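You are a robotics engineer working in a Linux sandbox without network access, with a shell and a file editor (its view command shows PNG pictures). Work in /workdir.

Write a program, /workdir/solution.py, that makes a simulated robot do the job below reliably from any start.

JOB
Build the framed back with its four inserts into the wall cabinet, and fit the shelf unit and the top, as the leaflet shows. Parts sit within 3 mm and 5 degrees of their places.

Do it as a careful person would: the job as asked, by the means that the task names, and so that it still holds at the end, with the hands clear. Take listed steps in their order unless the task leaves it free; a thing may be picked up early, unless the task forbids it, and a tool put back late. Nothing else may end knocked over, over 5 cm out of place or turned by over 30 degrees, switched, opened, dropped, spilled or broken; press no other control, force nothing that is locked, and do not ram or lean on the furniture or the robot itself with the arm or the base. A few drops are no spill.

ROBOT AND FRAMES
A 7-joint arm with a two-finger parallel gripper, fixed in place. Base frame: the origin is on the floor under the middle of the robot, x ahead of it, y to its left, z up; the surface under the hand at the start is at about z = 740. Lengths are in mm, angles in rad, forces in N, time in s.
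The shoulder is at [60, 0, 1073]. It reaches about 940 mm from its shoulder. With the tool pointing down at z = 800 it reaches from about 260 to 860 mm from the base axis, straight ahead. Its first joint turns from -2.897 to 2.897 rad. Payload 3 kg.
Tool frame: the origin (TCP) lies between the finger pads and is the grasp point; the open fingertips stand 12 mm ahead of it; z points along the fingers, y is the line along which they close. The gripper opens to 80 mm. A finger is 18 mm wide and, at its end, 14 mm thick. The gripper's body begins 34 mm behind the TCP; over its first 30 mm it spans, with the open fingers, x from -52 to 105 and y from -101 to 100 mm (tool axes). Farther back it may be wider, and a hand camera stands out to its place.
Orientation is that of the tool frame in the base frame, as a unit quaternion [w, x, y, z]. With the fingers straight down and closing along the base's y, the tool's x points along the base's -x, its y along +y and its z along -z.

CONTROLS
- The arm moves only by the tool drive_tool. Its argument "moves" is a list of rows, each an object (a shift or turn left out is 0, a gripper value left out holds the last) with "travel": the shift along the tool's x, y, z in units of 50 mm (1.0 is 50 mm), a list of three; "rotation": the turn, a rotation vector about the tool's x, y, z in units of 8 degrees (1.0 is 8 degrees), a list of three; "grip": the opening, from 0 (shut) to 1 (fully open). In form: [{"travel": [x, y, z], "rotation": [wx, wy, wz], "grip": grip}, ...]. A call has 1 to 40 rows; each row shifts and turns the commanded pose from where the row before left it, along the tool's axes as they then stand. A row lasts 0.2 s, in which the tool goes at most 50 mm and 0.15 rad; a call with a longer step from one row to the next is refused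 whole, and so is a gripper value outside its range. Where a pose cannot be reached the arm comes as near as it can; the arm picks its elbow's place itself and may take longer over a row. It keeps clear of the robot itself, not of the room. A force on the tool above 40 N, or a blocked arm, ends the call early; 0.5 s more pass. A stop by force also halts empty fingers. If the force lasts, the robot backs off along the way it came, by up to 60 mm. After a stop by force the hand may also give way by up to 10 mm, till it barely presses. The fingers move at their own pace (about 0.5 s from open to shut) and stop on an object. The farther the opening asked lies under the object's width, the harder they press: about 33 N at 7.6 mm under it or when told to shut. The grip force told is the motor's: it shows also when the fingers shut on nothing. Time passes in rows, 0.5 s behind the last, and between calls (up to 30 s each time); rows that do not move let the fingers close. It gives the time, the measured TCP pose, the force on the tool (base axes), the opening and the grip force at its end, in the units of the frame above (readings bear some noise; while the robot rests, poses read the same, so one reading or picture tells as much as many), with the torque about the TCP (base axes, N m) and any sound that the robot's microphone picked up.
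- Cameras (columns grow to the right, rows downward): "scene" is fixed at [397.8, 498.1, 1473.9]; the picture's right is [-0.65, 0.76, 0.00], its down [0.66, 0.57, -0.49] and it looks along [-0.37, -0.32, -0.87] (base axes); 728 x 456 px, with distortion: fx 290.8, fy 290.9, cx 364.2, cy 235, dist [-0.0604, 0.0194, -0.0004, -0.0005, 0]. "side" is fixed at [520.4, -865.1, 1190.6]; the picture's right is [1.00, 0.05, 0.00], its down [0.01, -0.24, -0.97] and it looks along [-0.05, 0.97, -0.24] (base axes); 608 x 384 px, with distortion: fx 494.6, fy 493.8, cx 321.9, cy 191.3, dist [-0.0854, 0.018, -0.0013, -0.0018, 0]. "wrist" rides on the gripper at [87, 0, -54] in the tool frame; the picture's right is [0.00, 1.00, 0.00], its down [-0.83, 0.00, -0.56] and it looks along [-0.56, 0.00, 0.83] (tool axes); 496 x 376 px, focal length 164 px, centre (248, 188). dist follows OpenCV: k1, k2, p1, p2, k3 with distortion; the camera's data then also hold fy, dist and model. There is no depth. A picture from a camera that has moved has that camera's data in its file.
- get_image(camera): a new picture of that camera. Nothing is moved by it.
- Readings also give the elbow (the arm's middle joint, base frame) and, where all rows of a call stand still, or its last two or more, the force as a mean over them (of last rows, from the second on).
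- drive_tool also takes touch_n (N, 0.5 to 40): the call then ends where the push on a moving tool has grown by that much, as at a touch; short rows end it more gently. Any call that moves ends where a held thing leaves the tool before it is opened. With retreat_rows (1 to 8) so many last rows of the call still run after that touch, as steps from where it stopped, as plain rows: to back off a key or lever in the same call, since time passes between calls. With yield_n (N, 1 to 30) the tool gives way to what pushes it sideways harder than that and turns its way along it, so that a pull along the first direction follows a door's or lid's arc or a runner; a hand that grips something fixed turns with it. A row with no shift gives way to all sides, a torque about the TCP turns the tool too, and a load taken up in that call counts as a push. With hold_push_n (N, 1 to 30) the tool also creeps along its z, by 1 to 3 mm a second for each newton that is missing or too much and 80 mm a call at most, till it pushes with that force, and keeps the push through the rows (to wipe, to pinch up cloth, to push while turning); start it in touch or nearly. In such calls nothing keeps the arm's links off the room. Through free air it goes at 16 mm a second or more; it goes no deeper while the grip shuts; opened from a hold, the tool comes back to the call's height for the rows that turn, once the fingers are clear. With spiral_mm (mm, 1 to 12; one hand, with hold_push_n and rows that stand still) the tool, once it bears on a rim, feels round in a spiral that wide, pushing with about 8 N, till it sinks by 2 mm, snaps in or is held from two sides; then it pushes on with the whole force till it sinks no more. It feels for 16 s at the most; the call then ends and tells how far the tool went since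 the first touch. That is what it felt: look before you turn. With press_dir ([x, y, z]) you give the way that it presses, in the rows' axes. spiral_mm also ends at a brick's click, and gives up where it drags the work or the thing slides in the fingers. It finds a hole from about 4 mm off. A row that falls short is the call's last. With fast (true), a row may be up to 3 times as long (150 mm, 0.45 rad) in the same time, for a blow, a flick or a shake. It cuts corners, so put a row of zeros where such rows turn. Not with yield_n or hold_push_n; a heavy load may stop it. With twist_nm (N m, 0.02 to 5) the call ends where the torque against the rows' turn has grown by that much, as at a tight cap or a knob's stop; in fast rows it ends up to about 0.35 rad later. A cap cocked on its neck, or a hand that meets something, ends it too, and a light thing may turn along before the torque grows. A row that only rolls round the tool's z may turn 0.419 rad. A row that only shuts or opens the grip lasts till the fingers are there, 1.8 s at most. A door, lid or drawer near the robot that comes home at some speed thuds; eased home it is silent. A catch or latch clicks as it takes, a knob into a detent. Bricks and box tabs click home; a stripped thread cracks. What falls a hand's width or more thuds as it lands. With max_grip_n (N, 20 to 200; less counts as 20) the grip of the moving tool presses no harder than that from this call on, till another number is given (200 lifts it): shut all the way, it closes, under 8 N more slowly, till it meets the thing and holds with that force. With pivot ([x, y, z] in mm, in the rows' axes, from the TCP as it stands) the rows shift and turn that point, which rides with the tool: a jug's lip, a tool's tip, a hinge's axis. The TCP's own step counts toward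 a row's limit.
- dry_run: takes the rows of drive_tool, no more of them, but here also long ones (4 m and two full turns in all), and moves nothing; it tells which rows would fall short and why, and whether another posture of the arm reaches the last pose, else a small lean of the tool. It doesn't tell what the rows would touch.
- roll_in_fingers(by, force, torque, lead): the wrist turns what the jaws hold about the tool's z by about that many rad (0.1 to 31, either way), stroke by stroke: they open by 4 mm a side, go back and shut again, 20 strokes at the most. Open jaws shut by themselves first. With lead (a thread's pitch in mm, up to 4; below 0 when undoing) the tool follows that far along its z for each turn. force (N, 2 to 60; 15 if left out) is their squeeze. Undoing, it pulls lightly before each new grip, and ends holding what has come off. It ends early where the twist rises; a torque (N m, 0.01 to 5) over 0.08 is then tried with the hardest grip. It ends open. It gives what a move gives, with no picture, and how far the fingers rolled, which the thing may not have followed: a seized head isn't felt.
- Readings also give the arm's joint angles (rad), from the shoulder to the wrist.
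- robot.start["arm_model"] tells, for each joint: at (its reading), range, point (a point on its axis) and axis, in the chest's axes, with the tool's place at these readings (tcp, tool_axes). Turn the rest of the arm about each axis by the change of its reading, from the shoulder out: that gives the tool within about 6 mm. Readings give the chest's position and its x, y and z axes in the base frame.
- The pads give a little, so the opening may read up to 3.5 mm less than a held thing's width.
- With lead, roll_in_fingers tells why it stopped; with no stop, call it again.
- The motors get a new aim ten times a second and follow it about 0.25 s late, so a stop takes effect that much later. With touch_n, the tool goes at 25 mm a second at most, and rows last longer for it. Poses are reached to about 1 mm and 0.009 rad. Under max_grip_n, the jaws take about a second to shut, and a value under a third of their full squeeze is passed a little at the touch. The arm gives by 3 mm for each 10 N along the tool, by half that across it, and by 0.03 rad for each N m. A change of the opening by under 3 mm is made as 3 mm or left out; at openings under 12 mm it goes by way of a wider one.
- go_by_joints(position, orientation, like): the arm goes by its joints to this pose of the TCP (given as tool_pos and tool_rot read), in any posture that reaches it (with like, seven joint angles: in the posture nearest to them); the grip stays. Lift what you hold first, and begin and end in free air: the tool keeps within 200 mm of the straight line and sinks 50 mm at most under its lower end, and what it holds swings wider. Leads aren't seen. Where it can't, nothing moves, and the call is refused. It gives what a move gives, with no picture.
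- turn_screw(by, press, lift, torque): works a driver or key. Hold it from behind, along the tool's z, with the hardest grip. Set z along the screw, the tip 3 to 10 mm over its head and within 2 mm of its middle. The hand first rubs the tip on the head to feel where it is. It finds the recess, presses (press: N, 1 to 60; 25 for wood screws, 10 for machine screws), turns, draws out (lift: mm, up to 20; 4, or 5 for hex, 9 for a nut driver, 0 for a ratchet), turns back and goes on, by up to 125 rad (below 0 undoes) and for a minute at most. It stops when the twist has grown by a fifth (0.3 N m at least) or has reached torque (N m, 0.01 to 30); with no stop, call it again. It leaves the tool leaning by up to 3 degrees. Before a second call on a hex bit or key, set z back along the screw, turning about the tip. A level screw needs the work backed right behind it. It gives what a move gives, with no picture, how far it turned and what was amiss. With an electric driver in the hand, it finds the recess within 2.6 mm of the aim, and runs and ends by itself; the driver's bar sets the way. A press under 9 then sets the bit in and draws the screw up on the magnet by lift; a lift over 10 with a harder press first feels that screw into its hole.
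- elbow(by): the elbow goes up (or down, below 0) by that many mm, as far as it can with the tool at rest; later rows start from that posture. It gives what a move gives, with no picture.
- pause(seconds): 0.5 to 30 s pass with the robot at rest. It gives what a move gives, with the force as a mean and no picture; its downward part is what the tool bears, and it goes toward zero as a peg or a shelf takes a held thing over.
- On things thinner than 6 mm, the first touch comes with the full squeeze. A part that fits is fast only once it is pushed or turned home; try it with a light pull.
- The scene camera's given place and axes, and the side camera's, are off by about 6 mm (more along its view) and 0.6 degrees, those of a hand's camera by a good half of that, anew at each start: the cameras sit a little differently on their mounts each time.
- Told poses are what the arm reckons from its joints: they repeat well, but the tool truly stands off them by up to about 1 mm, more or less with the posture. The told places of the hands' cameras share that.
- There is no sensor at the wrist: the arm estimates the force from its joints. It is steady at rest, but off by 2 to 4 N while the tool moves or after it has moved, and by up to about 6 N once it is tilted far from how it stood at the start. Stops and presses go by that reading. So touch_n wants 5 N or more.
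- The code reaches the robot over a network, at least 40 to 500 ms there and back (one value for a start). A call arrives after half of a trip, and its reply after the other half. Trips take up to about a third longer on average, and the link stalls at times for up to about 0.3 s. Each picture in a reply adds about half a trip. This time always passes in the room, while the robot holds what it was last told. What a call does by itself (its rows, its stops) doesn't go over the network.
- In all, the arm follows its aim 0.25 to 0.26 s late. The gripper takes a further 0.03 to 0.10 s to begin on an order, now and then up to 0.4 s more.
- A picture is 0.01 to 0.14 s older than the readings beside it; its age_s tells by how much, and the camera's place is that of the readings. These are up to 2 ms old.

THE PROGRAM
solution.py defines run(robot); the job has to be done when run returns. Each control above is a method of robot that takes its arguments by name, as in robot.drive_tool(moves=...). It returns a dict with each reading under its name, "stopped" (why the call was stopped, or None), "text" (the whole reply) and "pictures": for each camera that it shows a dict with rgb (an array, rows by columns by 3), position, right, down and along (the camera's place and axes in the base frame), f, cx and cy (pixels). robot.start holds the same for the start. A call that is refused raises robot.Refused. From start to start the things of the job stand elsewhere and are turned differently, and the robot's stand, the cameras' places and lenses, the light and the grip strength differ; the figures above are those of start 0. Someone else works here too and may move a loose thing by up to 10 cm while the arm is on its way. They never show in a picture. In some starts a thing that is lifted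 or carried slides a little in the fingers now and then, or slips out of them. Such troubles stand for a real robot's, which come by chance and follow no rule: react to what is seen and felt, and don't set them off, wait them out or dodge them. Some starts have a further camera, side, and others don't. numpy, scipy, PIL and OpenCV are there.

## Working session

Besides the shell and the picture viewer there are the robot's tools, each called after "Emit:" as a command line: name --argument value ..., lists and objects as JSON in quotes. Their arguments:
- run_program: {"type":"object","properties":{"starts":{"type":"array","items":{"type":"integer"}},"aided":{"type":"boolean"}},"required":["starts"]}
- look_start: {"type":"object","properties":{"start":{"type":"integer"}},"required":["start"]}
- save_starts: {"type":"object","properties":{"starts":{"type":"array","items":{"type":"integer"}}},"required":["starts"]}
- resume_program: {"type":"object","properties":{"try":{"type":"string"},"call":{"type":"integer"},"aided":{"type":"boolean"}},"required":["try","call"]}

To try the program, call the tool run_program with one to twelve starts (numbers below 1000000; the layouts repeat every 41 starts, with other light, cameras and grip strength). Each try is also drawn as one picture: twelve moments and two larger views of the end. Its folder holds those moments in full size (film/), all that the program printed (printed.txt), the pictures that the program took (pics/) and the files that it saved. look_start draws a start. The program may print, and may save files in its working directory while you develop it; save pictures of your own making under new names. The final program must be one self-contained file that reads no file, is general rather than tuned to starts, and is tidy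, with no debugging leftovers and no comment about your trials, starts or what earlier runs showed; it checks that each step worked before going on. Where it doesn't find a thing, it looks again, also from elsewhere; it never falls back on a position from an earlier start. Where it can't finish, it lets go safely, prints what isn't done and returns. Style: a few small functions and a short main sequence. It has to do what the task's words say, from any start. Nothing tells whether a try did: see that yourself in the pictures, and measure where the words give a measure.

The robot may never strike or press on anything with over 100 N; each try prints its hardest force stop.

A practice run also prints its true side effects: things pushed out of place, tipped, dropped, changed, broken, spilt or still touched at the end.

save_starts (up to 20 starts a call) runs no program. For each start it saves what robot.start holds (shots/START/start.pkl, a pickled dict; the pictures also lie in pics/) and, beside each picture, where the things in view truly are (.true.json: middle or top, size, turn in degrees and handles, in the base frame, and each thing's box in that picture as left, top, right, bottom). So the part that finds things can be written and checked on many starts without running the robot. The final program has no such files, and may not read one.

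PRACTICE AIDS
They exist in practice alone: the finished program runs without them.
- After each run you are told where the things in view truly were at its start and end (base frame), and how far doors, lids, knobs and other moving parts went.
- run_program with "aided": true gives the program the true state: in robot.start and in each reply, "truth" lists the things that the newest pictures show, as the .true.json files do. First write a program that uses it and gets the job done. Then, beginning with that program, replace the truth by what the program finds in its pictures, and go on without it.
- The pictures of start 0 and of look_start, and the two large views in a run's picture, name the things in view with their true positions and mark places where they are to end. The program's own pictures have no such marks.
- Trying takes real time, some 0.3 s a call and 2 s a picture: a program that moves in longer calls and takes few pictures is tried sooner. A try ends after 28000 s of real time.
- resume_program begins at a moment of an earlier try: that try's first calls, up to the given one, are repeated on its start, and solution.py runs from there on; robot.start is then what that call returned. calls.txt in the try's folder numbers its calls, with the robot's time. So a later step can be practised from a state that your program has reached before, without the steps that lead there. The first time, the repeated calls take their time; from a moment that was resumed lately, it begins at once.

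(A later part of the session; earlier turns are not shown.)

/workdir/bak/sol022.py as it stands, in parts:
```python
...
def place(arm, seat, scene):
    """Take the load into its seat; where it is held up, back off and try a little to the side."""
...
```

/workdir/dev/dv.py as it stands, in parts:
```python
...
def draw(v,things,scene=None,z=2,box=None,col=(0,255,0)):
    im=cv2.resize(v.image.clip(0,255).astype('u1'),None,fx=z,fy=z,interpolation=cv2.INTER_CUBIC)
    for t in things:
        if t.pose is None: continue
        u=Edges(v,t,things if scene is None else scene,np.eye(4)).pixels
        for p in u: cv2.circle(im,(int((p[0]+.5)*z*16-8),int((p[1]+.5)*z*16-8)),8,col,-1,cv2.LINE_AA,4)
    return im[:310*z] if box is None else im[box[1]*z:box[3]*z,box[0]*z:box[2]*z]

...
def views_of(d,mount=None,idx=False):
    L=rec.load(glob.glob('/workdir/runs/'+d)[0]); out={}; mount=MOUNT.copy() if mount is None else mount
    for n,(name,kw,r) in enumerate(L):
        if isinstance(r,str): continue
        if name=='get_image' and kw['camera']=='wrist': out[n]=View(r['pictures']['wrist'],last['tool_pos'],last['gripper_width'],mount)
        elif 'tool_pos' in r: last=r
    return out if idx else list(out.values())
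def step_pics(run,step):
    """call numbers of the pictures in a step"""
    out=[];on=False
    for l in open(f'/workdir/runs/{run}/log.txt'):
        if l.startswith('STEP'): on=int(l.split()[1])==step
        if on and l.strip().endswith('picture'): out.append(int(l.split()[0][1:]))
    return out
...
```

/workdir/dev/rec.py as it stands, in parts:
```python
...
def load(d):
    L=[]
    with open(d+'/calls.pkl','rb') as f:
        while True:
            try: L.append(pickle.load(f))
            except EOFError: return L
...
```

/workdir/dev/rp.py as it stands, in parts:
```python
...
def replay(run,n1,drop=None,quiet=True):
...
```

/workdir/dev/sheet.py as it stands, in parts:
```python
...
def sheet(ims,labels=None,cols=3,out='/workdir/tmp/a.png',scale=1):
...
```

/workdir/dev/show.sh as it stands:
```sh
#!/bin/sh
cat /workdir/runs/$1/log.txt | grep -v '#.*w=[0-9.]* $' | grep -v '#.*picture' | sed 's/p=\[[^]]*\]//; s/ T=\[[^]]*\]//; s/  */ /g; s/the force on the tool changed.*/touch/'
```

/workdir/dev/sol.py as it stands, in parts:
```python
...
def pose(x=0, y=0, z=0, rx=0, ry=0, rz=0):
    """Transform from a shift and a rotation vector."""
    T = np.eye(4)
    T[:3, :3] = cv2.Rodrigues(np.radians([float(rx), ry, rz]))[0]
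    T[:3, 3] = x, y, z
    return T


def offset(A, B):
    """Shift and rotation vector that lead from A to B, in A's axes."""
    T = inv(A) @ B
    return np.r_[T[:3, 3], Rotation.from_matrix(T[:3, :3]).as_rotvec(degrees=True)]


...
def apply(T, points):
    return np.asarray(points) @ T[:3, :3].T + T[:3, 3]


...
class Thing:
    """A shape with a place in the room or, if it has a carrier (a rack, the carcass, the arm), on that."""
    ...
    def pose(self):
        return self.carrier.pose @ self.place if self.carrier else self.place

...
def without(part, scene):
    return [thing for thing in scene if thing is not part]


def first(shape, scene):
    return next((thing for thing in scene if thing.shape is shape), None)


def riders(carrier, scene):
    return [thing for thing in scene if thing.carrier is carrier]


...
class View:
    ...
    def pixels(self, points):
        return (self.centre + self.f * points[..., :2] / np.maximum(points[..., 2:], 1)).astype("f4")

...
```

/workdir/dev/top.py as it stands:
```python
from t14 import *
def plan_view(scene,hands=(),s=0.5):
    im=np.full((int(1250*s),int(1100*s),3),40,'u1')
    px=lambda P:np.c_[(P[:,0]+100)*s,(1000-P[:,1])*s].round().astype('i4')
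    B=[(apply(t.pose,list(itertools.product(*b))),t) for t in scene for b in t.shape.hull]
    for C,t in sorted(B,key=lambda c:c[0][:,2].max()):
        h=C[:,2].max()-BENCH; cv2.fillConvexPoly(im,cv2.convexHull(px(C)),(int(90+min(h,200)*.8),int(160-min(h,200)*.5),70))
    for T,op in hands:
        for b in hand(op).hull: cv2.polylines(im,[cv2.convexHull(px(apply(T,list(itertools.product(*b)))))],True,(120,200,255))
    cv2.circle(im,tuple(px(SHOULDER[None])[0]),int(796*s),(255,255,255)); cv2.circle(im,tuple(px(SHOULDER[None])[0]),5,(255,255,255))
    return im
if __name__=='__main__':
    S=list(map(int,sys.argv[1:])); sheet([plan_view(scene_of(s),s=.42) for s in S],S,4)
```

View /workdir/tmp/a.png

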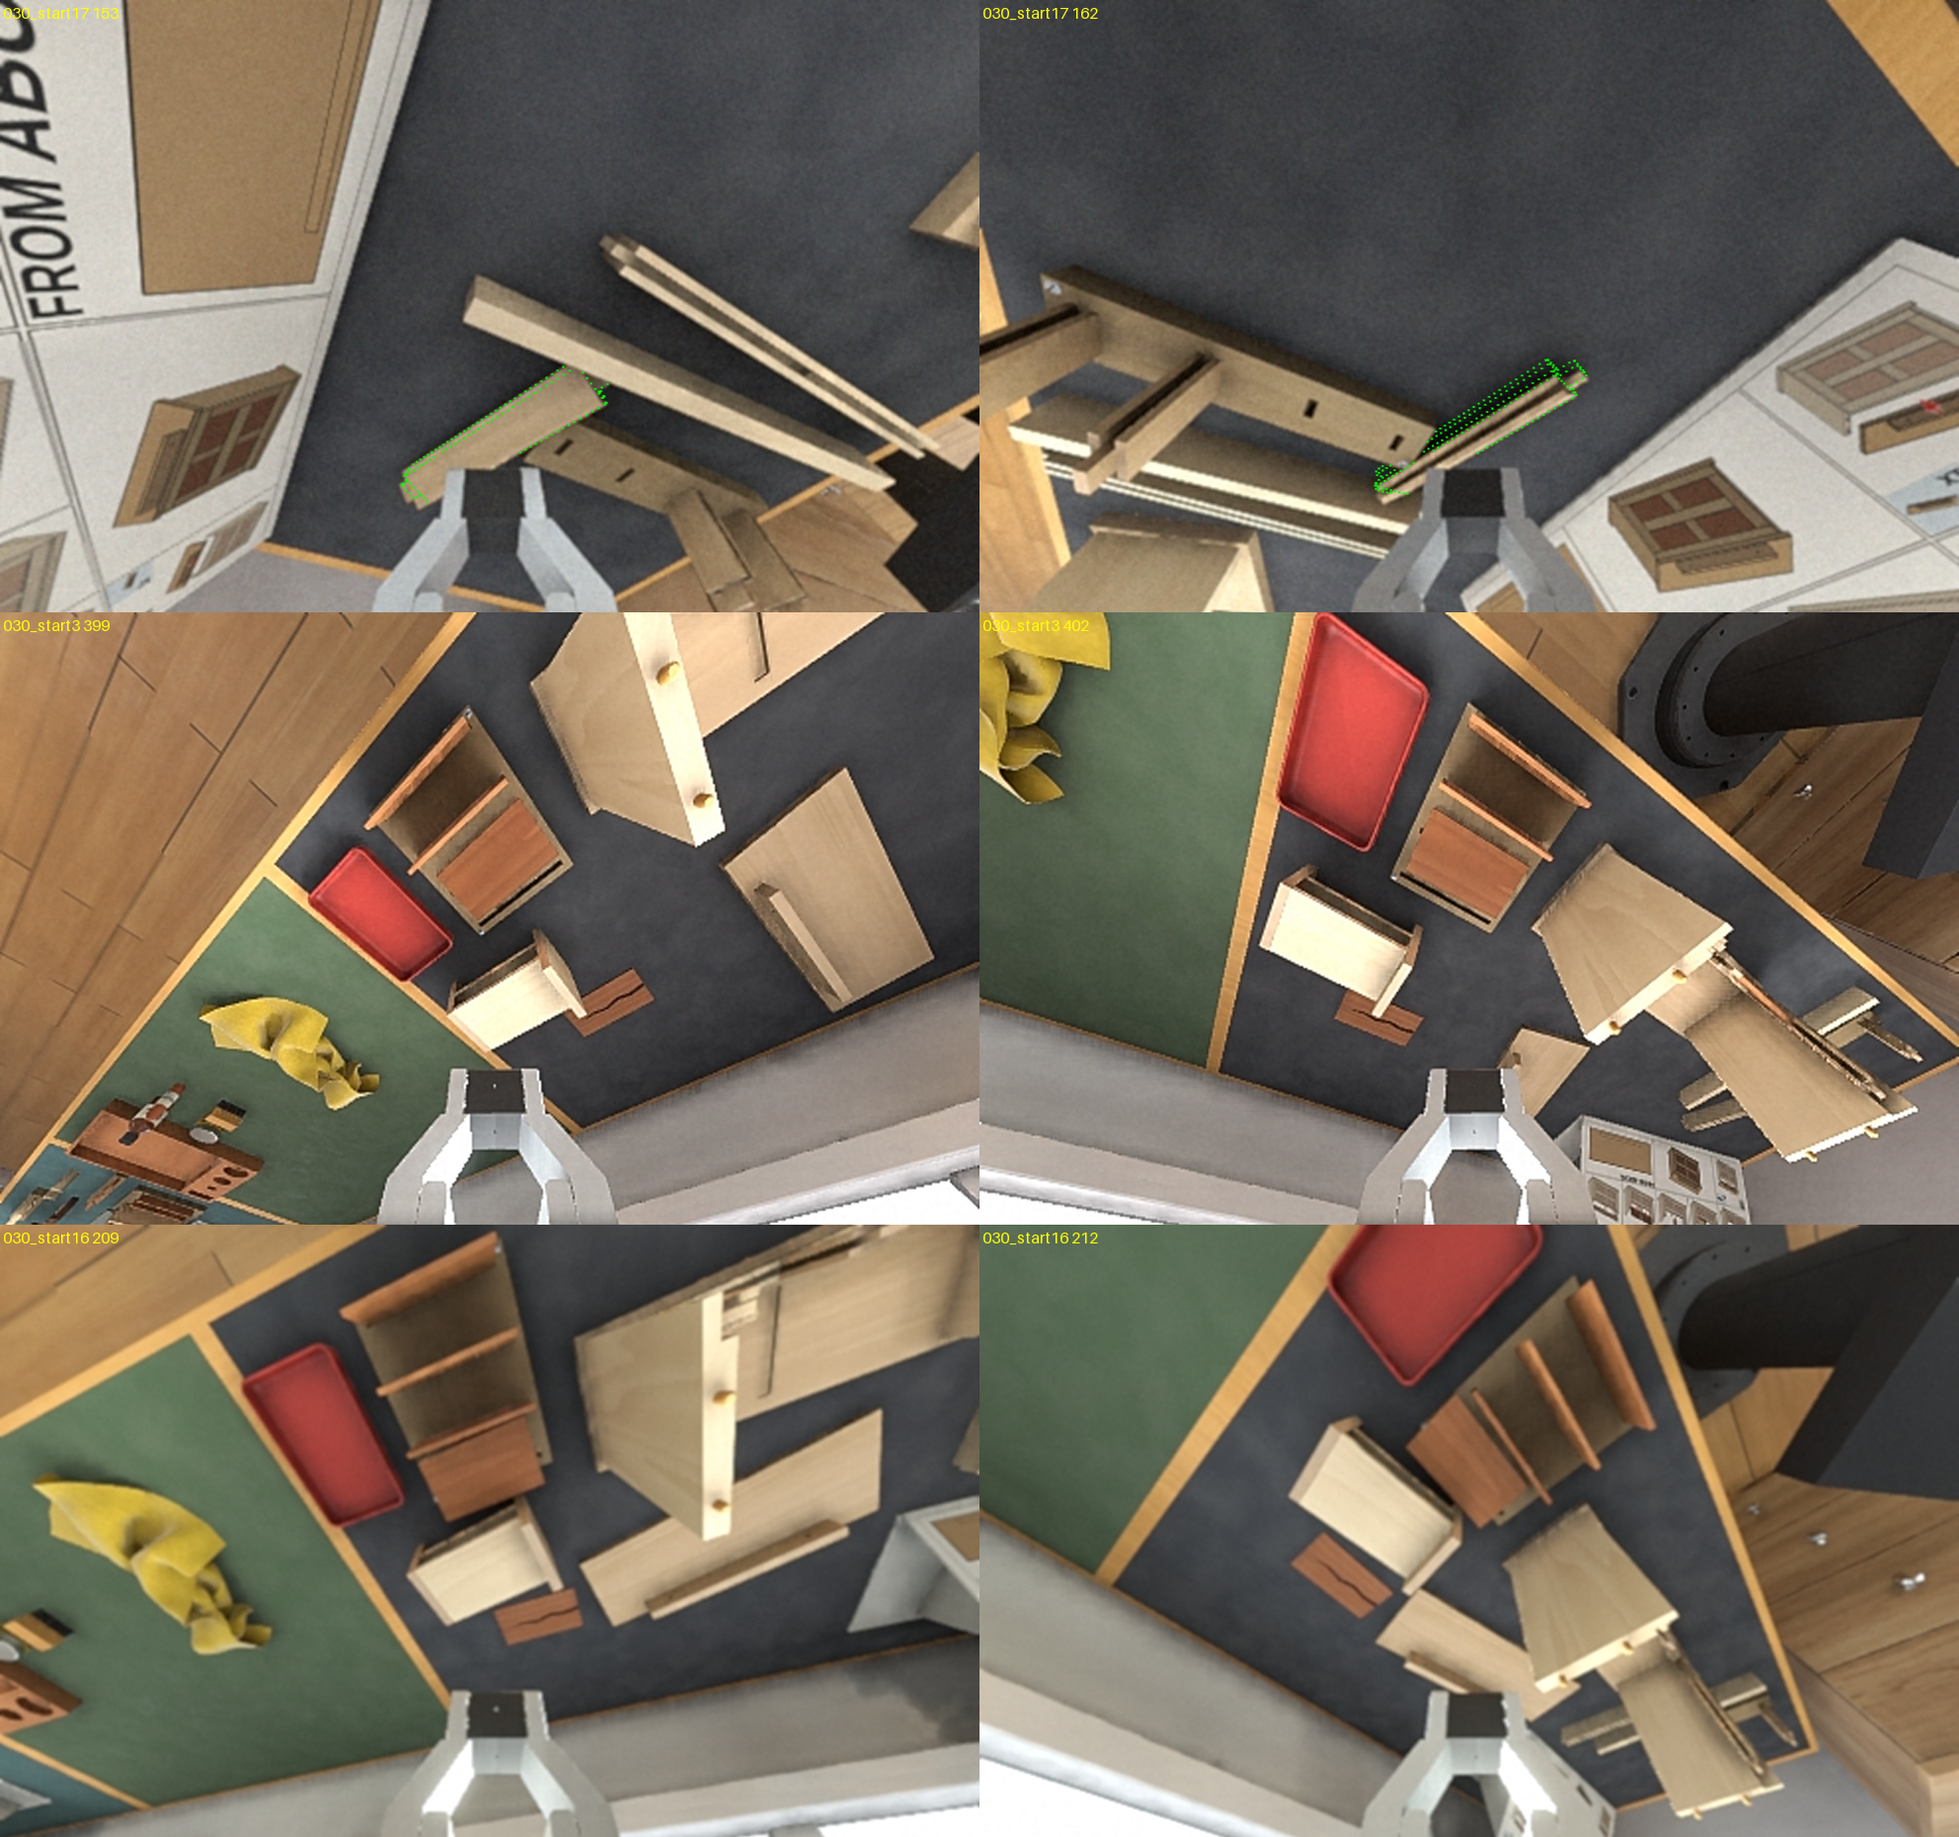

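```bash
cd /workdir; dev/show.sh 030_start64 | awk '/^STEP 4/{p=1} /^STEP 5/{p=0} p' | cut -c1-150 | grep -v 'travel' | awk 'NR<50' ; echo ...;  dev/show.sh 030_start64 | awk '/^STEP 4/{p=1} /^STEP 5/{p=0} p' | cut -c1-150 | grep -v 'travel' | awk '/put back/{p=1} p' | awk 'NR<32'
```

```text
STEP 4 insert
 hold insert 3.3 [ -15. 0. -46. -18.82 -0. -179.01] [0. 0. 0. 0. 0. 0.]
 watch [('shelf unit', 0.8), ('top', 0.85)]
 far fit 0.83 [-0.09 0.14 0.11 0.04 0.03 -0.04]
 near fit 0.78 [-0.24 -0.1 -0.03 -0.01 0.07 0.01]
 gripped 4.4 [-0.42 0.28 0.03 0.02 0.12 0.01]
 slip [-2.25 -2.2 ] 0.53 0.45 -0.00
 held 0.82 [-0. -0.75 0. -0.27 -0. -0.16]
 fit carcass 0.91 [ 0.23 0.23 -0.02 0. 0. -0.03] 0.84 [ 0.25 0.29 -0.06 0. 0. -0.02]
 slip [-2.5 -2.4] 0.63 0.38 -0.01
 held 0.86 [ 0. 0.18 -0. 0.08 0. 0.04]
 fit carcass 0.95 [-0.24 0.05 0.08 0. -0. 0.06] 0.95 [-0.23 0.06 0.08 0. 0. 0.07]
 at [ 2. 0. 157. 0. 0. 0.] [ 1.83 0.5 157.8 -0.09 0.17 -0.05] 
 at [ 2. 0. 154. 0. 0. 0.] [ 1.44 -0.26 154.3 -0.09 0.17 -0.05] 
 at [ 2. 0. 145. 0. 0. 0.] [ 1.83 0.35 145.5 -0.09 0.17 -0.05] 
 held 0.87 [-0. 0.11 -0. 0.14 0. 0. ]
 fit carcass 0.95 [ 0.25 -0.06 -0.13 0. -0. 0.01] 0.95 [ 0.26 -0.05 -0.14 0. -0. 0.02]
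 end [ 1.57 0.41 145.64 0.11 0.21 -0.1 ] left 145.9
 at [-1. 0. 90. 0. 0. 0.] [-0.81 0.51 89.63 0.05 0.17 -0.06] 
 at [-1. 0. 82. 0. 0. 0.] [-0.55 -0.2 81.53 0.04 0.17 -0.17] 
 at [-1. 0. 79. 0. 0. 0.] [-0.83 0.14 78.76 0.02 -0.08 -0.06] 
 at [-1. 0. 70. 0. 0. 0.] [-0.89 0.38 69.69 -0.02 0.03 -0.05] 
 held 0.84 [ 0. 0.11 -0. 0.09 0. 0.01]
 fit carcass 0.94 [-0.42 -0.09 0.31 0. 0. 0. ] 0.95 [-0.43 -0.13 0.39 0. 0. -0. ]
 end [-0.66 0.89 69.18 0.14 0.04 -0.04] left 69.2
 at [-1. 0. 59. 0. 0. 0.] [-0.59 0.03 58.75 0.12 -0.08 -0.05] 
 held 0.82 [-0. 0.05 -0. 0.11 0. -0.01]
 fit carcass 0.95 [-0.03 -0.11 0.14 0. 0. -0.04] 0.95 [-0.04 -0.13 0.18 0. -0. -0.05]
 end [-0.64 0.07 58.74 0.25 0.05 -0.01] left 58.8
 at [ 0. 0. 13. 0. 0. 0.] [ 0.17 0.82 12.93 0.18 0.02 -0.12] 
 #408 drive t=709.2 F=[-0.2, -1.4, 2.0] w=4.4 stopped in row 3: touch
 at [ 0. 0. 10. 0. 0. 0.] [ 0.08 0.45 12.93 0.19 0.02 -0.01] STOP
 at [ 0. 0. 10. 0. 0. 0.] [-0.08 0.83 12.94 0.29 0.07 -0.02] 
 #411 drive t=714.5 F=[-0.6, -1.4, 1.8] w=4.4 stopped in row 3: touch
 at [ 0. 0. -3. 0. 0. 0.] [ 0.05 0.91 12.8 0.23 -0.08 -0.02] STOP
 #413 drive t=719.0 F=[0.2, -2.2, 2.3] w=4.4 stopped in row 2: touch
 at [ 0. 0. -3. 0. 0. 0.] [-0.04 0.81 12.79 -0.24 -0.14 0.03] STOP
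 held 0.00 [ 0. 0. 0. 0. -0. -0.]
 fit carcass 0.95 [-0.11 -0.07 -0.31 -0. 0. -0.01] 0.95 [-0.11 -0.06 -0.33 -0. 0. -0.01]
 end [ 0.02 0.9 13.11 -0.19 -0.09 0.04] left 13.2
 RETRY
 at [ 0. -0.9 20.21 0. 0. 0. ] [-0.08 -1.14 20. 0.12 0.24 0.11] 
 at [ 0. -0.9 17.21 0. 0. 0. ] [ 0.09 -0.85 17. 0.1 0.24 0. ] 
 at [ 0. -0.9 13. 0. 0. 0. ] [-0. -0.05 13.37 0.16 0.14 0.1 ] 
 at [ 0. -0.9 10. 0. 0. 0. ] [ 0.18 -0.68 13.12 0.35 -0.05 0.13] 
 #421 drive t=727.4 F=[-0.9, 0.2, 5.2] w=4.4 stopped in row 3: touch
 at [ 0. -0.9 -3. 0. 0. 0. ] [ 0.23 -0.5 13.06 0.05 0.09 0.11] STOP
 held 0.00 [ 0. 0. 0. 0. -0. -0.]
 fit carcass 0.95 [ 0.08 0.05 -0.14 -0. -0. -0. ] 0.95 [ 0.08 0.06 -0.15 -0. -0. -0.01]
...
! put back
 slip [-7.25 -7.8 ] 0.65 0.86 -0.04
 held 0.71 [ 0. -0.05 0. -0.21 -0. 0.03]
 slip [-9.75 2.8 ] 0.55 0.71 +0.05
 held 0.77 [ 0. 0.31 -0. 0.09 -0. 0.07]
 at [ 0. 0. 18. 0. 0. 0.] [ 0.26 0.34 17.95 0.27 -0.17 0.18] 
 at [ 0. 0. 15. 0. 0. 0.] [ 0.11 -0.43 15.4 -0.19 0.02 0.08] 
 #488 drive t=807.3 F=[-0.3, -1.3, 3.0] w=4.4 stopped in row 3: touch
 at [ 0. 0. -3. 0. 0. 0.] [ 0.46 -0.08 13.2 -0.19 0.02 0.08] STOP
 held 0.80 [ 0. -0.17 0. -0.12 -0. -0.02]
 end [ 0.22 -0.64 13.16 -0.17 0.01 0.02] left 13.2
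 RETRY
 at [ 0. -0.9 20.17 0. 0. 0. ] [-0.58 -1. 20.07 0.33 -0.33 -0.04] 
 at [ 0. -0.9 17.17 0. 0. 0. ] [-0.55 -0.77 16.78 0.18 -0.27 -0.02] 
 #494 drive t=812.8 F=[0.6, -2.9, 3.0] w=4.4 stopped in row 3: touch
 at [ 0. -0.9 -3. 0. 0. 0. ] [-0.13 -0.83 13. 0.36 0.18 -0.04] STOP
 #496 drive t=817.4 F=[-0.8, -1.6, 2.7] w=4.4 stopped in row 3: touch
 at [ 0. -0.9 -3. 0. 0. 0. ] [-0.03 -0.44 12.89 0.27 0.14 0.07] STOP
 held 0.81 [ 0. 0.15 -0. 0.11 0. 0.02]
 end [ 0.03 -0.67 13.08 0.49 0.12 0.02] left 13.2
 RETRY
 at [ 0. 0.7 20.22 0. 0. 0. ] [-0.55 -0.31 19.39 -0.48 -0.22 -0.03] 
 at [ 0. 0.7 17.22 0. 0. 0. ] [-0.41 0.09 16.59 -0.47 -0.22 0.07] 
 #502 drive t=823.0 F=[-0.5, -0.2, -0.2] w=4.4 stopped in row 4: touch
 at [ 0. 0.7 -3. 0. 0. 0. ] [ 0.1 0.88 13.13 -0.43 0.3 0.17] STOP
 held 0.61 [-0. -0.3 -0. 0.05 -0. -0.1 ]
 end [ 0.19 0.49 13.31 -0.23 -0.07 -0.32] left 13.4
 RETRY
 at [ 1. -0.4 20.39 0. 0. 0. ] [ 1.24 -0.11 20.65 0.22 -0.68 -0.41] 
 at [ 1. -0.4 17.39 0. 0. 0. ] [ 0.39 -0.65 16.68 0.18 -0.58 -0.36] 
 #508 drive t=828.6 F=[-1.3, -0.3, 2.1] w=4.4 stopped in row 3: touch
```

```bash
cd /workdir; dev/show.sh 030_start77 | awk '/^STEP 6/{p=1} p' | cut -c1-150 | grep -v 'travel' | head -75
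```

```text
STEP 6 middle rail
 hold middle rail 2.8 [ 25. 0. -25. -0. -0. -180.] [0. 0. 0. 0. 0. 0.]
 watch [('carcass', 0.76), ('top', 0.67), ('middle rail', 0.69), ('top rail', 0.97)]
 far fit 0.78 [ 1.35 0.31 1.51 -0.01 0.02 0.09]
 near fit 0.71 [-0.06 0.24 0.45 0. 0.02 0.01]
 gripped 11.8 [ 0.4 -0.39 -0.1 -0.04 -0.09 -0.16]
 fit middle rail 0.44 [-0. 0.4 -0.08 0. 0.02 0.68] 0.69 [-0. -0.01 -4.86 0.01 3.79 0.02]
 fit carcass 0.65 [ 1.35 1.48 -0.17 0. -0. -0.1 ] 0.65 [ 1.36 1.73 -0.79 0. -0. -0.07]
 fit middle rail 0.70 [ 0. -0.09 0.02 -0. -0.01 0.14] 0.69 [ 0. 0.04 -0.05 -0. -0.2 0.06]
 fit carcass 0.65 [-0.13 0.04 -0.03 0. 0. -0.01] 0.65 [-0.13 0.07 -0.09 -0. 0. -0.01]
 #336 drive t=645.2 F=[-0.2, 1.3, 0.7] w=11.4 stopped in row 4: touch
 fit middle rail 0.64 [-0. -0.14 -0. 0.01 0.02 0.04] 0.69 [-0. -0.15 0.32 0.01 1.1 0. ]
 fit carcass 0.92 [-0.86 -0.51 0.14 0. -0. 0.01] 0.92 [-0.97 -0.57 0.32 0. -0. -0.02]
 thread 80.7 [-0.41 1.38 72.35 0.31 1.76 0.22] left 76.2
 at [ 0. 0. 55. 0. 0. 0.] [-0.02 0.6 55.2 0.31 0.93 0.1 ] 
 fit middle rail 0.47 [-0. 0.05 -0.03 0. 0. 0.05] 0.73 [-0. 0.09 -3.21 0.03 8.52 0.09]
 fit carcass 0.94 [-0.43 0.11 0.04 0. 0. -0. ] 0.94 [-0.45 0.13 0.07 0. -0. -0.01]
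 end [-4.33 0.83 48.47 0.26 9.45 0.17] left 68.8
 RETRY
 at [ 0. -0.9 75.76 0. 0. 0. ] [ 0.43 -0.76 75.34 0.28 0.57 0.23] 
 at [ 0. -0.9 72.76 0. 0. 0. ] [ 0.45 -0.97 71.96 0.18 0.53 0.22] 
 at [ 0. -0.9 55. 0. 0. 0. ] [-0.14 -0.61 55.23 0.31 0.82 0.24] 
 fit middle rail 0.56 [ 0. 0.09 -0.04 0.01 0.01 -0.08] 0.74 [-0. -0.04 -4.27 0.01 6.33 0.11]
 fit carcass 0.93 [-0.24 0.05 0.14 0. -0. -0.04] 0.93 [-0.25 0.06 0.19 0. -0. -0.04]
 end [-3.79 -0.61 48.3 0.24 7.08 0.32] left 63.5
 RETRY
 at [ 0. 0.7 70.55 0. 0. 0. ] [-0.18 0.68 70.64 0.16 0.15 0.26] 
 at [ 0. 0.7 67.55 0. 0. 0. ] [-0.47 0.59 67.84 0.14 0.14 0.37] 
 at [ 0. 0.7 55. 0. 0. 0. ] [-0.25 0.69 54.55 0.22 0.56 0.43] 
 fit middle rail 0.64 [ 0. 0.01 -0.01 0. 0.01 -0.1 ] 0.73 [-0. 0.02 -1.26 0. 4.32 -0.02]
 fit carcass 0.90 [-0.37 0.14 0.09 0. 0. -0. ] 0.90 [-0.4 0.15 0.15 -0. 0. -0.01]
 end [-2.92 0.83 51.63 0.16 4.78 0.3 ] left 61.9
 RETRY
 at [ 1. -0.4 68.94 0. 0. 0. ] [ 0.27 -0.01 68.38 0.23 0.62 0.35] 
 at [ 1. -0.4 65.94 0. 0. 0. ] [ 1.03 -0.27 65.72 0.4 0.09 0.49] 
 at [ 1. -0.4 55. 0. 0. 0. ] [ 1.27 0.35 54.68 0.23 0.62 0.35] 
 fit middle rail 0.64 [ 0. 0.06 -0.04 0.01 -0. 0.03] 0.71 [-0. 0.07 -1.92 0.01 3.15 0.07]
 fit carcass 0.88 [ 0.71 -0.66 0.16 -0. -0. 0.25] 0.89 [ 0.83 -0.78 0.1 0. -0. 0.32]
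 end [-2.07 0.39 51.31 0.23 3.66 0.14] left 59.2
 RETRY
 at [-1. -0.4 66.21 0. 0. 0. ] [-0.72 -0.48 65.19 0.01 0.44 0.13] 
 at [-1. -0.4 63.21 0. 0. 0. ] [-0.61 -0.54 62.27 0.11 0.48 0.15] 
 at [-1. -0.4 55. 0. 0. 0. ] [-0.44 -0.63 54.46 0.13 0.73 0.16] 
 fit middle rail 0.67 [ 0. -0.12 -0.01 0.01 0. -0.06] 0.71 [-0. -0.08 2.2 0.02 2.52 -0.11]
 fit carcass 0.93 [-0.13 -0.17 -0.15 -0. 0. 0.08] 0.94 [-0.15 -0.23 -0.21 0. 0. 0.11]
 end [-2.35 -0.65 55.55 0.12 3.2 -0.1 ] left 62.4
 RETRY
 at [ 0. -1.7 69.45 0. 0. 0. ] [-0.92 -1.76 68.48 0.36 0.57 0.14] 
 at [ 0. -1.7 66.45 0. 0. 0. ] [-0.3 -1.57 66.85 0.39 0.19 0.11] 
 at [ 0. -1.7 55. 0. 0. 0. ] [-0.03 -1.42 54.09 0.34 0.32 0.14] 
 fit middle rail 0.71 [0. 0.01 0. 0.02 0. 0.1 ] 0.73 [0. 0.03 5.26 0.03 2.82 0.08]
 fit carcass 0.90 [ 0.37 -0.72 -0.18 -0. -0. 0.21] 0.91 [ 0.41 -0.89 -0.28 -0. 0. 0.3 ]
 end [-0.94 -1.1 54.39 0.32 0.28 -0.03] left 55.0
 at [ 0. 0. 18. 0. 0. 0.] [ 0.02 0.13 17.13 0.4 0.19 -0. ] 
 at [ 0. 0. 15. 0. 0. 0.] [-0.07 0.47 15.2 0.31 0.04 0.09] 
 at [ 0. 0. -3. 0. 0. 0.] [-0.5 0.71 -2.95 0.35 -0.06 0.1 ] 
 fit middle rail 0.66 [ 0. 0.11 0. 0. -0. -0.02] 0.78 [0. 0.12 7.79 0. 0.29 0.02]
 fit carcass 0.94 [ 0.75 -0.31 -0. -0. -0. 0.17] 0.95 [ 0.79 -0.37 -0.01 0. 0. 0.2 ]
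 end [-1.66 0.52 4.56 0.38 0.33 -0.11] left 5.3
 RETRY
 at [ 0. -0.9 12.33 0. 0. 0. ] [-0.14 -0.57 10.94 0.29 0.38 0.45] 
 at [ 0. -0.9 9.33 0. 0. 0. ] [ 0.14 -0.51 9.01 0.31 0.01 0.41] 
 #384 drive t=709.6 F=[0.5, 0.5, 3.5] w=11.0 stopped in row 5: touch
 at [ 0. -0.9 -3. 0. 0. 0. ] [-0.37 -0.6 -0.29 0.34 0.02 0.31] STOP
 fit middle rail 0.78 [ 0. -0.05 0.06 -0. -0.02 -0.16] 0.76 [-0. 0.01 2.2 0. -0.36 -0.16]
 fit carcass 0.91 [ 0.89 -1.58 -0.14 -0. -0. 0.3 ] 0.91 [ 0.85 -1.79 -0.05 -0. 0. 0.41]
 end [-1.66 -0.71 0.41 0.3 0.01 -0.07] left 0.5
 seen 0.82 [-0.15 1.02 1.15 0.01 0.18 -0.07] [ 1.61 -3.91 0.09 0. 0. 0.27]
== state 392
! stopped
real 1164 s, waiting 934 s, 392 calls
```

```bash
cd /workdir/dev; cat > t60.py <<'E'
from rp import *
run='030_start64'; ids=step_pics(run,4); print(ids)
ims=[];lab=[]
for n in (ids[6],ids[7],ids[14]):
    arm,sc=replay(run,n); vs=views_of(run,arm.mount,True)
    print(n,pp(inv(sc[0].pose)@arm.pose),pp(inv(sc[0].pose)@vs[n].camera),pp(arm.load.place))
    ims.append(draw(vs[n],[arm.load]+riders(sc[0],sc),sc+[arm.load],z=2)); lab.append(n)
ims.append(draw(vs[ids[17]],[],z=2)); lab.append(ids[17])
sheet(ims,lab,2)
E
python t60.py; cd ..; dev/show.sh 030_start64 | awk '/^STEP 4/{p=1} /^STEP 5/{p=0} p' | cut -c1-150 | grep -v 'travel' | awk '/hold insert/{n++} n==2' | grep -v carcass | head -40
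```

```text
[375, 378, 386, 389, 392, 397, 403, 406, 415, 423, 430, 437, 447, 455, 465, 473, 479, 482, 485, 490, 498, 504, 512, 518, 524, 532, 538, 547, 550, 558, 561, 564, 569, 575, 581, 584, 589, 595]
403 [ -51.54  -44.82  146.23 -179.9    11.92    0.09] [ 46.71 -46.24 185.43 133.77   0.26 -90.35] [  -4.79    0.34   48.08 -179.93   11.88    0.11]
406 [ -51.52  -45.69  135.78 -179.9    11.93    0.12] [ 46.73 -47.04 174.98 133.77   0.26 -90.31] [  -4.79    0.3    48.08 -179.82   11.88    0.12]
465 [-48.29 -45.24  89.94 179.76  11.69   0.17] [ 49.8  -46.16 129.54 134.    -0.07 -90.19] [  -4.79    0.3    48.08 -179.82   11.88    0.12]
 hold insert 3.3 [ -15. 0. -46. -18.82 -0. -179.01] [0. 0. 0. 0. 0. 0.]
 watch [('shelf unit', 0.8), ('top', 0.83)]
 far fit 0.78 [-0.2 -0.09 0. 0.02 -0. -0.07]
 near fit 0.54 [ 0.15 0.07 -0.23 0.04 0.05 -0.03]
 gripped 4.4 [-0.5 -0. -0.5 -0.19 0.11 -0.11]
 slip [0.75 0.4 ] 0.60 0.59 -0.01
 held 0.73 [-0. -0.72 0. -0.28 -0. -0.14]
 slip [0.75 0.4 ] 0.60 0.51 -0.01
 held 0.86 [-0. 0.17 -0. 0.14 0. 0.01]
 at [ 2. 0. 157. 0. 0. 0.] [ 1.53 0.34 157.15 0.14 -0.12 -0.04] 
 at [ 2. 0. 154. 0. 0. 0.] [ 1.67 0.33 154.45 0.14 -0.12 -0.04] 
 at [ 2. 0. 145. 0. 0. 0.] [ 2.07 1.85 147.99 0.54 0.41 -0.12] 
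 slip [0. 0.4] 0.53 0.54 -0.01
 held 0.88 [-0. -0.26 0. -0.26 -0. -0.01]
 end [ 2.61 1.4 148.07 0.24 0.42 0.01] left 148.5
 RETRY
 at [ 2. -0.9 155.5 0. 0. 0. ] [ 2.01 -1.44 155.59 0.07 -0.29 -0.01] 
 at [ 2. -0.9 152.5 0. 0. 0. ] [ 2.23 -1.24 152.19 0.07 -0.29 -0.01] 
 at [ 2. -0.9 145. 0. 0. 0. ] [ 2.46 -1.04 145.29 0.07 -0.29 -0.01] 
 held 0.88 [ 0. 0.29 -0. 0.25 0. 0.02]
 end [ 1.8 -0.42 145.39 0.32 -0.17 -0.05] left 145.6
 at [-1. 0. 90. 0. 0. 0.] [-0.47 -0.71 90.03 -0.16 0.01 0.02] 
 at [-1. 0. 82. 0. 0. 0.] [-0.68 0.97 83.03 -0.15 0.01 0.13] 
 at [-1. 0. 79. 0. 0. 0.] [-0.84 0.43 79.23 -0.16 0.01 0.02] 
 at [-1. 0. 70. 0. 0. 0.] [-1.57 0.4 70.34 -0.06 0.05 0.01] 
 held 0.81 [ 0. 0.19 -0. 0.19 0. 0.01]
 end [-0.34 0.46 70.13 0.09 0.02 0.17] left 70.1
 at [-1. 0. 59. 0. 0. 0.] [-0.96 0.02 60.2 0.06 -0.1 0.22] 
 slip [-0.25 0. ] 0.71 0.25 +0.00
 held 0.84 [-0. 0.06 -0. 0.06 0. 0. ]
 end [-0.34 0.18 60.2 0.19 -0.04 0.28] left 60.2
 at [ 0. 0. 13. 0. 0. 0.] [-0.62 -0.01 13.12 0.03 0.01 -0.16] 
 at [ 0. 0. 10. 0. 0. 0.] [-0.19 -0.02 10.12 0.03 0.01 -0.16] 
 #587 drive t=924.0 F=[0.9, -2.0, 3.1] w=4.4 stopped in row 5: touch
 at [ 0. 0. -3. 0. 0. 0.] [-0.45 0.12 -0.48 0.03 0.01 -0.16] STOP
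 held 0.00 [ 0. 0. 0. 0. -0. -0.]
 end [-0.26 0.25 -0.23 0.13 0.12 -0.11] left -0.1
 seen 0.60 [ 0.4 -0.84 1.08 0.15 -0.05 -0.04] [ 0.04 0.3 -0.03 0. 0. -0.01]
== state 595
```

View /workdir/tmp/a.png

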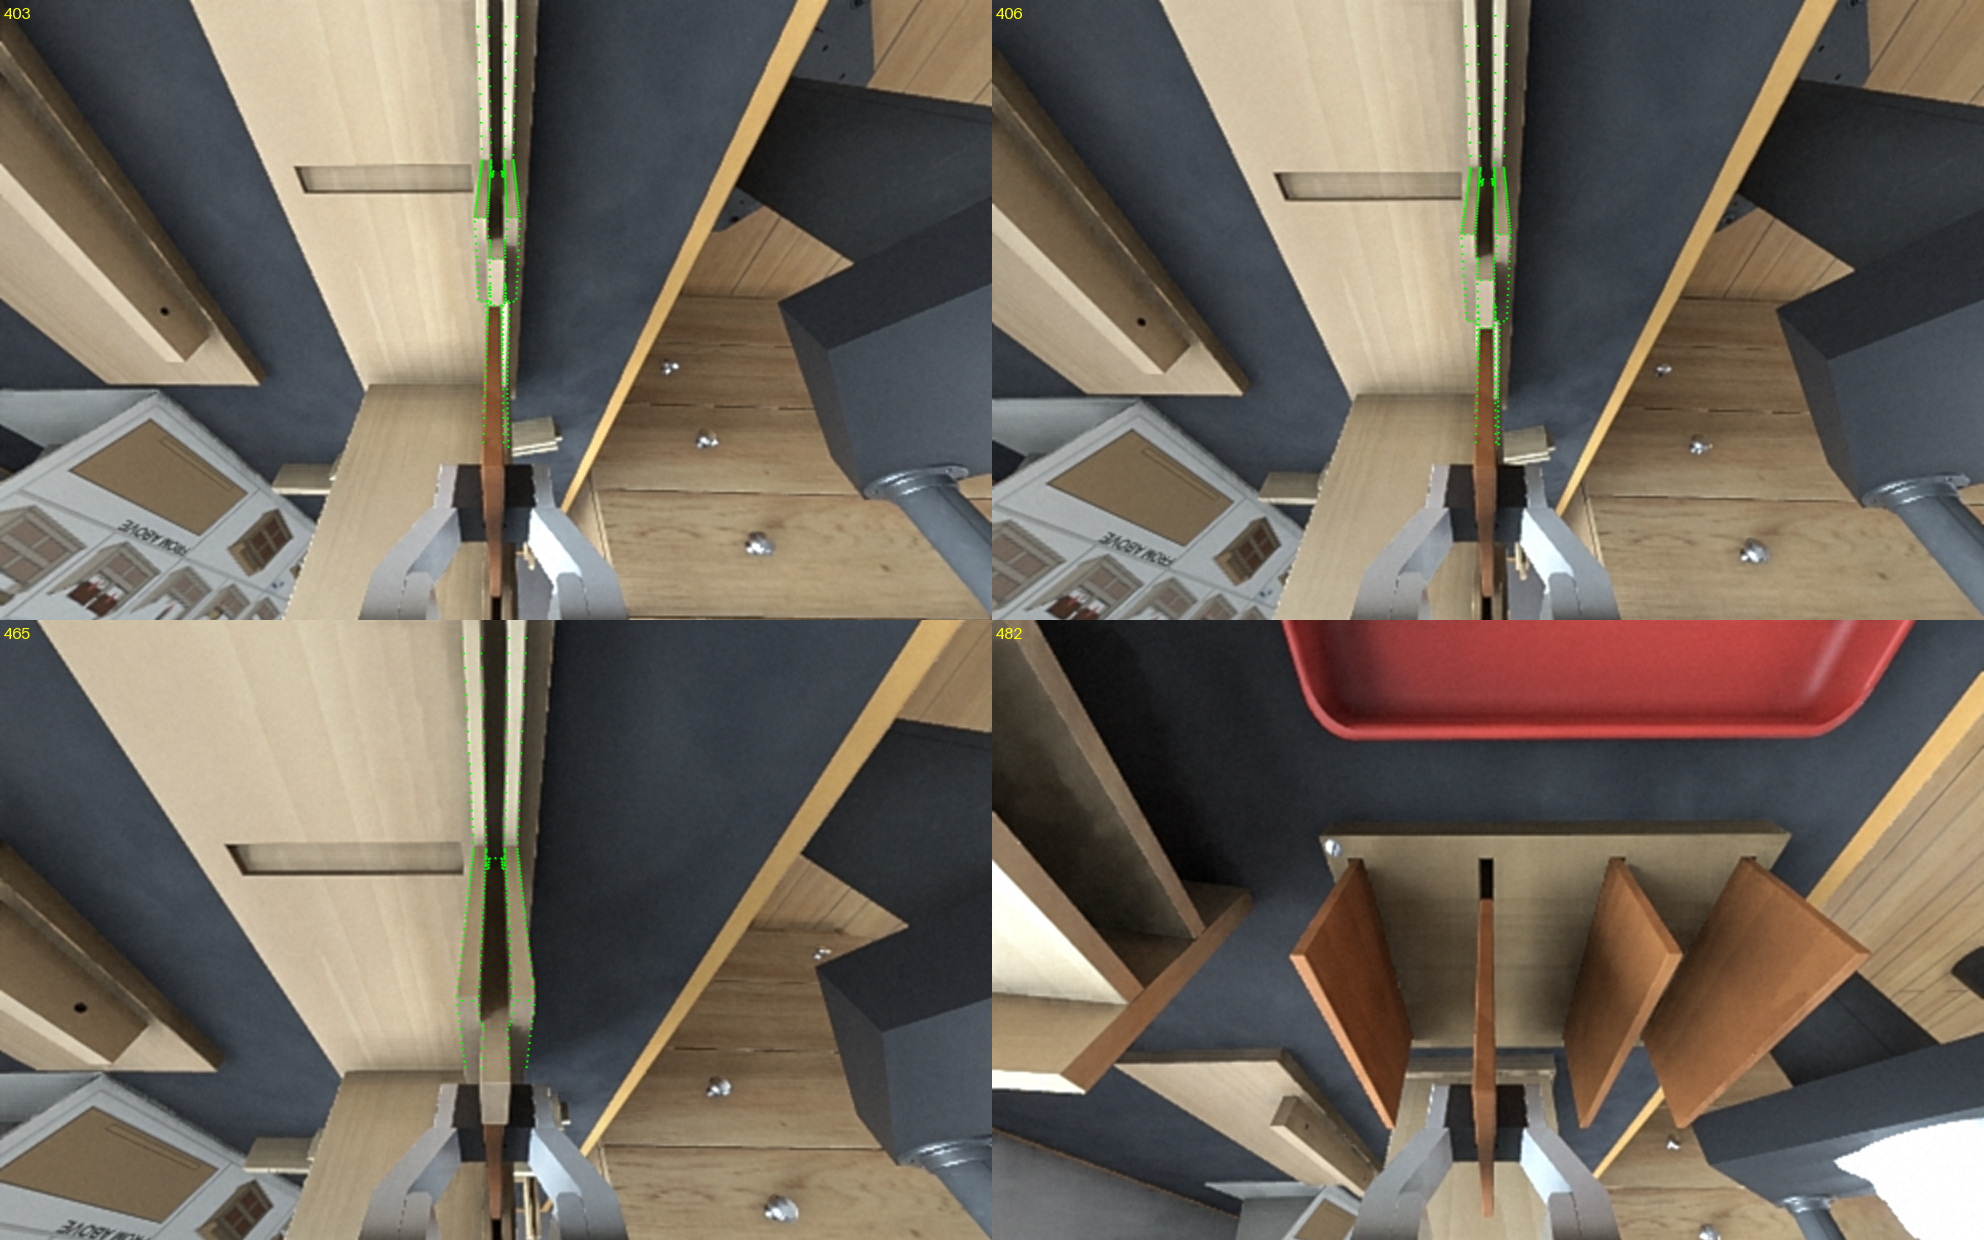

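```bash
cd /workdir/dev; cat > t61.py <<'E'
from rp import *
run='030_start64'; ims=[];lab=[]
arm,sc=replay(run,392); vs=views_of(run,arm.mount,True)
for n in (386,389,392,479,482,558,561,564):
    v=vs[n]; im=cv2.resize(v.image.clip(0,255).astype('u1')[100:330,218:278],None,fx=4,fy=4,interpolation=cv2.INTER_CUBIC)
    for dz,col,xs in ((0,(0,255,0),(20,80)),(-13.5,(0,255,255),(160,220))):
        P=arm.load.place@pose(z=dz)
        for c in ((57.5,0,69),(57.5,0,0),(-57.5,0,69),(-57.5,0,0)):
            u=v.pixels(apply(inv(v.mount)@P,c)); y=int((u[1]+.5-100)*4); cv2.line(im,(xs[0],y),(xs[1],y),col if c[2] else (255,0,0),1)
    ims.append(im); lab.append(n)
sheet(ims,lab,8)
E
python t61.py
```

```text
(no output)
```

View /workdir/tmp/a.png

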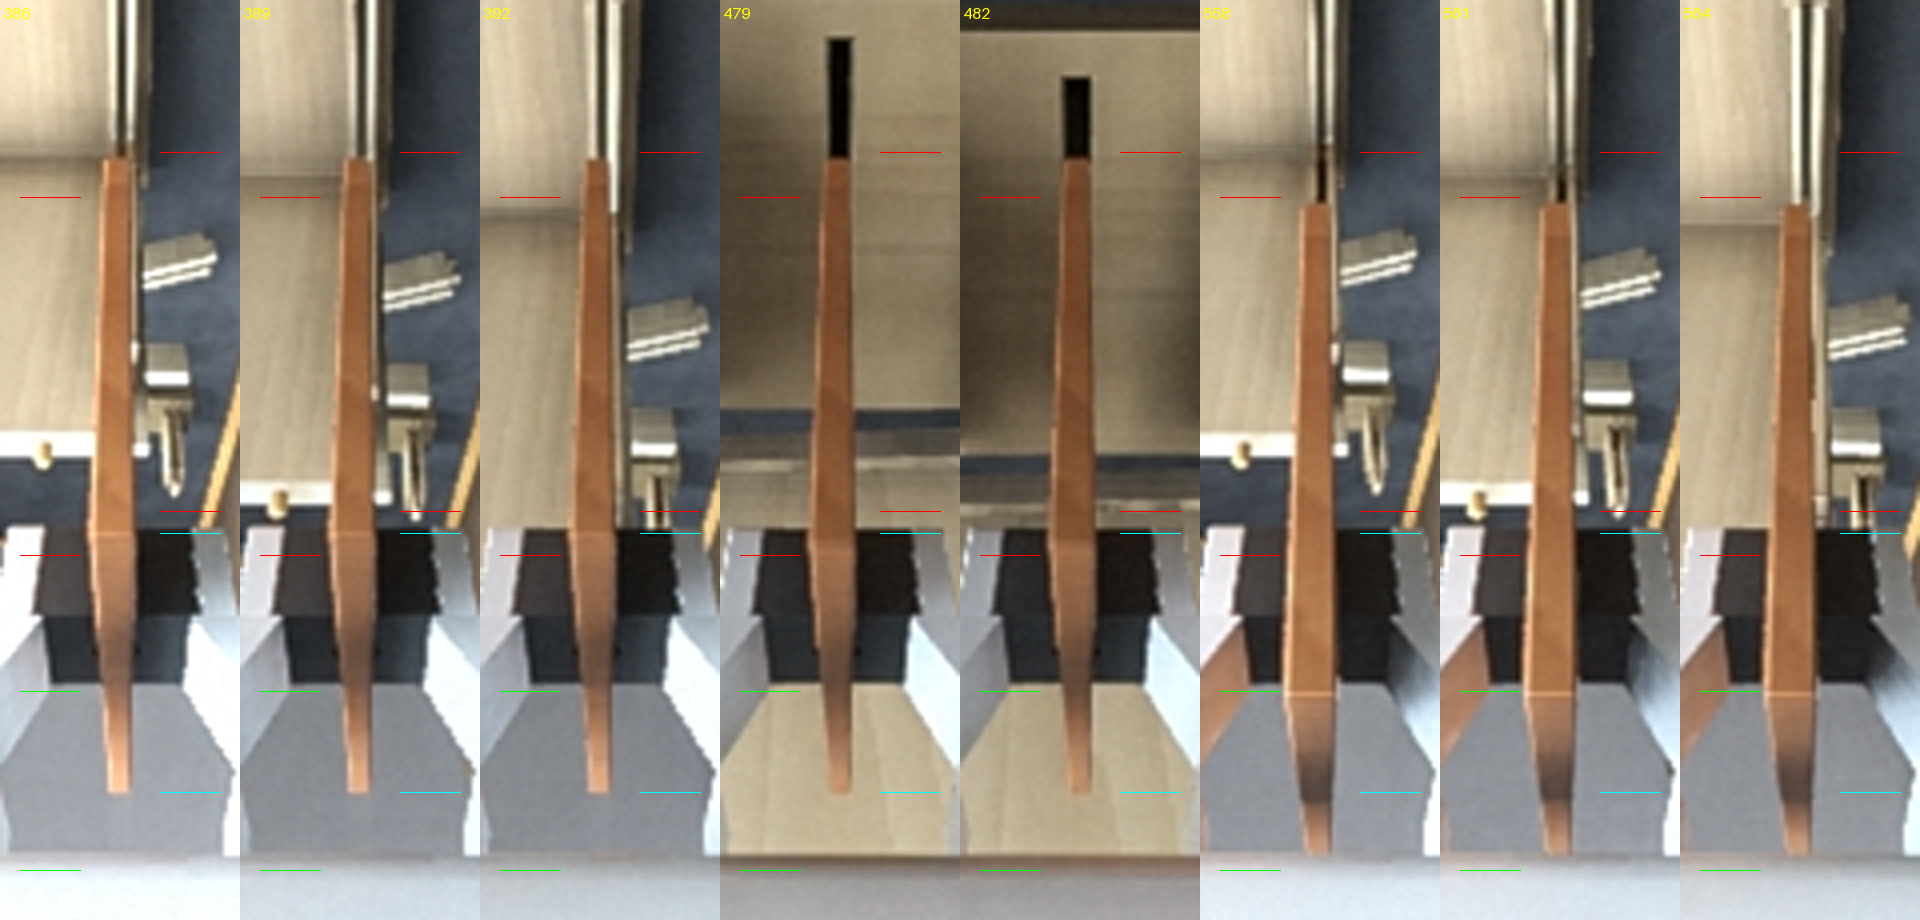

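```bash
cd /workdir/dev; cat > t62.py <<'E'
from rp import *
run='030_start77'; ids=step_pics(run,6); print(ids); ims=[];lab=[]
arm,sc=replay(run,ids[2]+2); vs=views_of(run,arm.mount,True)
part=first(MID_RAIL,sc) or arm.home; print(pp(part.pose))
for n in ids[:3]: ims.append(draw(vs[n],[part],sc+[part],z=2)); lab.append(n)
for n in ids[:3]:
    t=Thing(MID_RAIL,part.pose); s=fit(t,[vs[n]],without(part,sc),(3,3,.3,.1,.1,1)); print(n,round(s,2),offset(part.pose,t.pose))
for n in ids[4],ids[6],ids[7]:
    arm,sc=replay(run,n); ims.append(draw(vs[n],[arm.load]+riders(sc[0],sc),sc+[arm.load],z=2)); lab.append(n)
sheet(ims,lab,2)
E
python t62.py; grep -h "^   slip" ../runs/02[3-9]*/log.txt ../runs/030*/log.txt | awk '$NF>0.1' | head -40
```

```text
[309, 314, 317, 325, 328, 331, 342, 345, 351, 357, 363, 369, 375, 380, 386, 392]
[ 349.18  706.44  742.27   -0.02    0.06 -137.96]
309 0.91 [ 0.08  0.17  0.01 -0.01  0.   -0.  ]
314 0.69 [-0.11 -0.5   0.05 -0.    0.01 -0.06]
317 0.72 [-0.23 -0.17  0.1  -0.    0.01 -0.1 ]
   slip [0.25 7.75] 0.55 +0.11
   slip [-8.    1.25] 0.39 +0.14
   slip [-0.5  7. ] 0.79 +0.28
   slip [-13.   -0.5] 0.67 +0.31
   slip [ 1.25 11.25] 0.82 +0.68
   slip [-0.75 -1.5 ] 0.45 +0.25
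   slip [-1.   -0.75] 0.51 +0.18
   slip [-1.  -8.5] 0.47 +0.22
   slip [-1.   -2.75] 0.49 +0.28
   slip [ -1.   -11.75] 0.43 +0.28
   slip [-21.   2.] 0.45 +0.31
   slip [ 0.25 -3.  ] 0.63 0.57 +0.47
   slip [-13.5   8.2] 0.64 0.62 +0.32
   slip [-16.75   2.8 ] 0.55 0.74 +0.26
   slip [-11.75  -2.  ] 0.51 0.54 +0.41
   slip [0.75 1.  ] 0.75 0.57 +0.15
   slip [0.5 1.8] 0.73 0.79 +0.21
   slip [-0.25 -1.8 ] 0.64 0.62 +0.41
```

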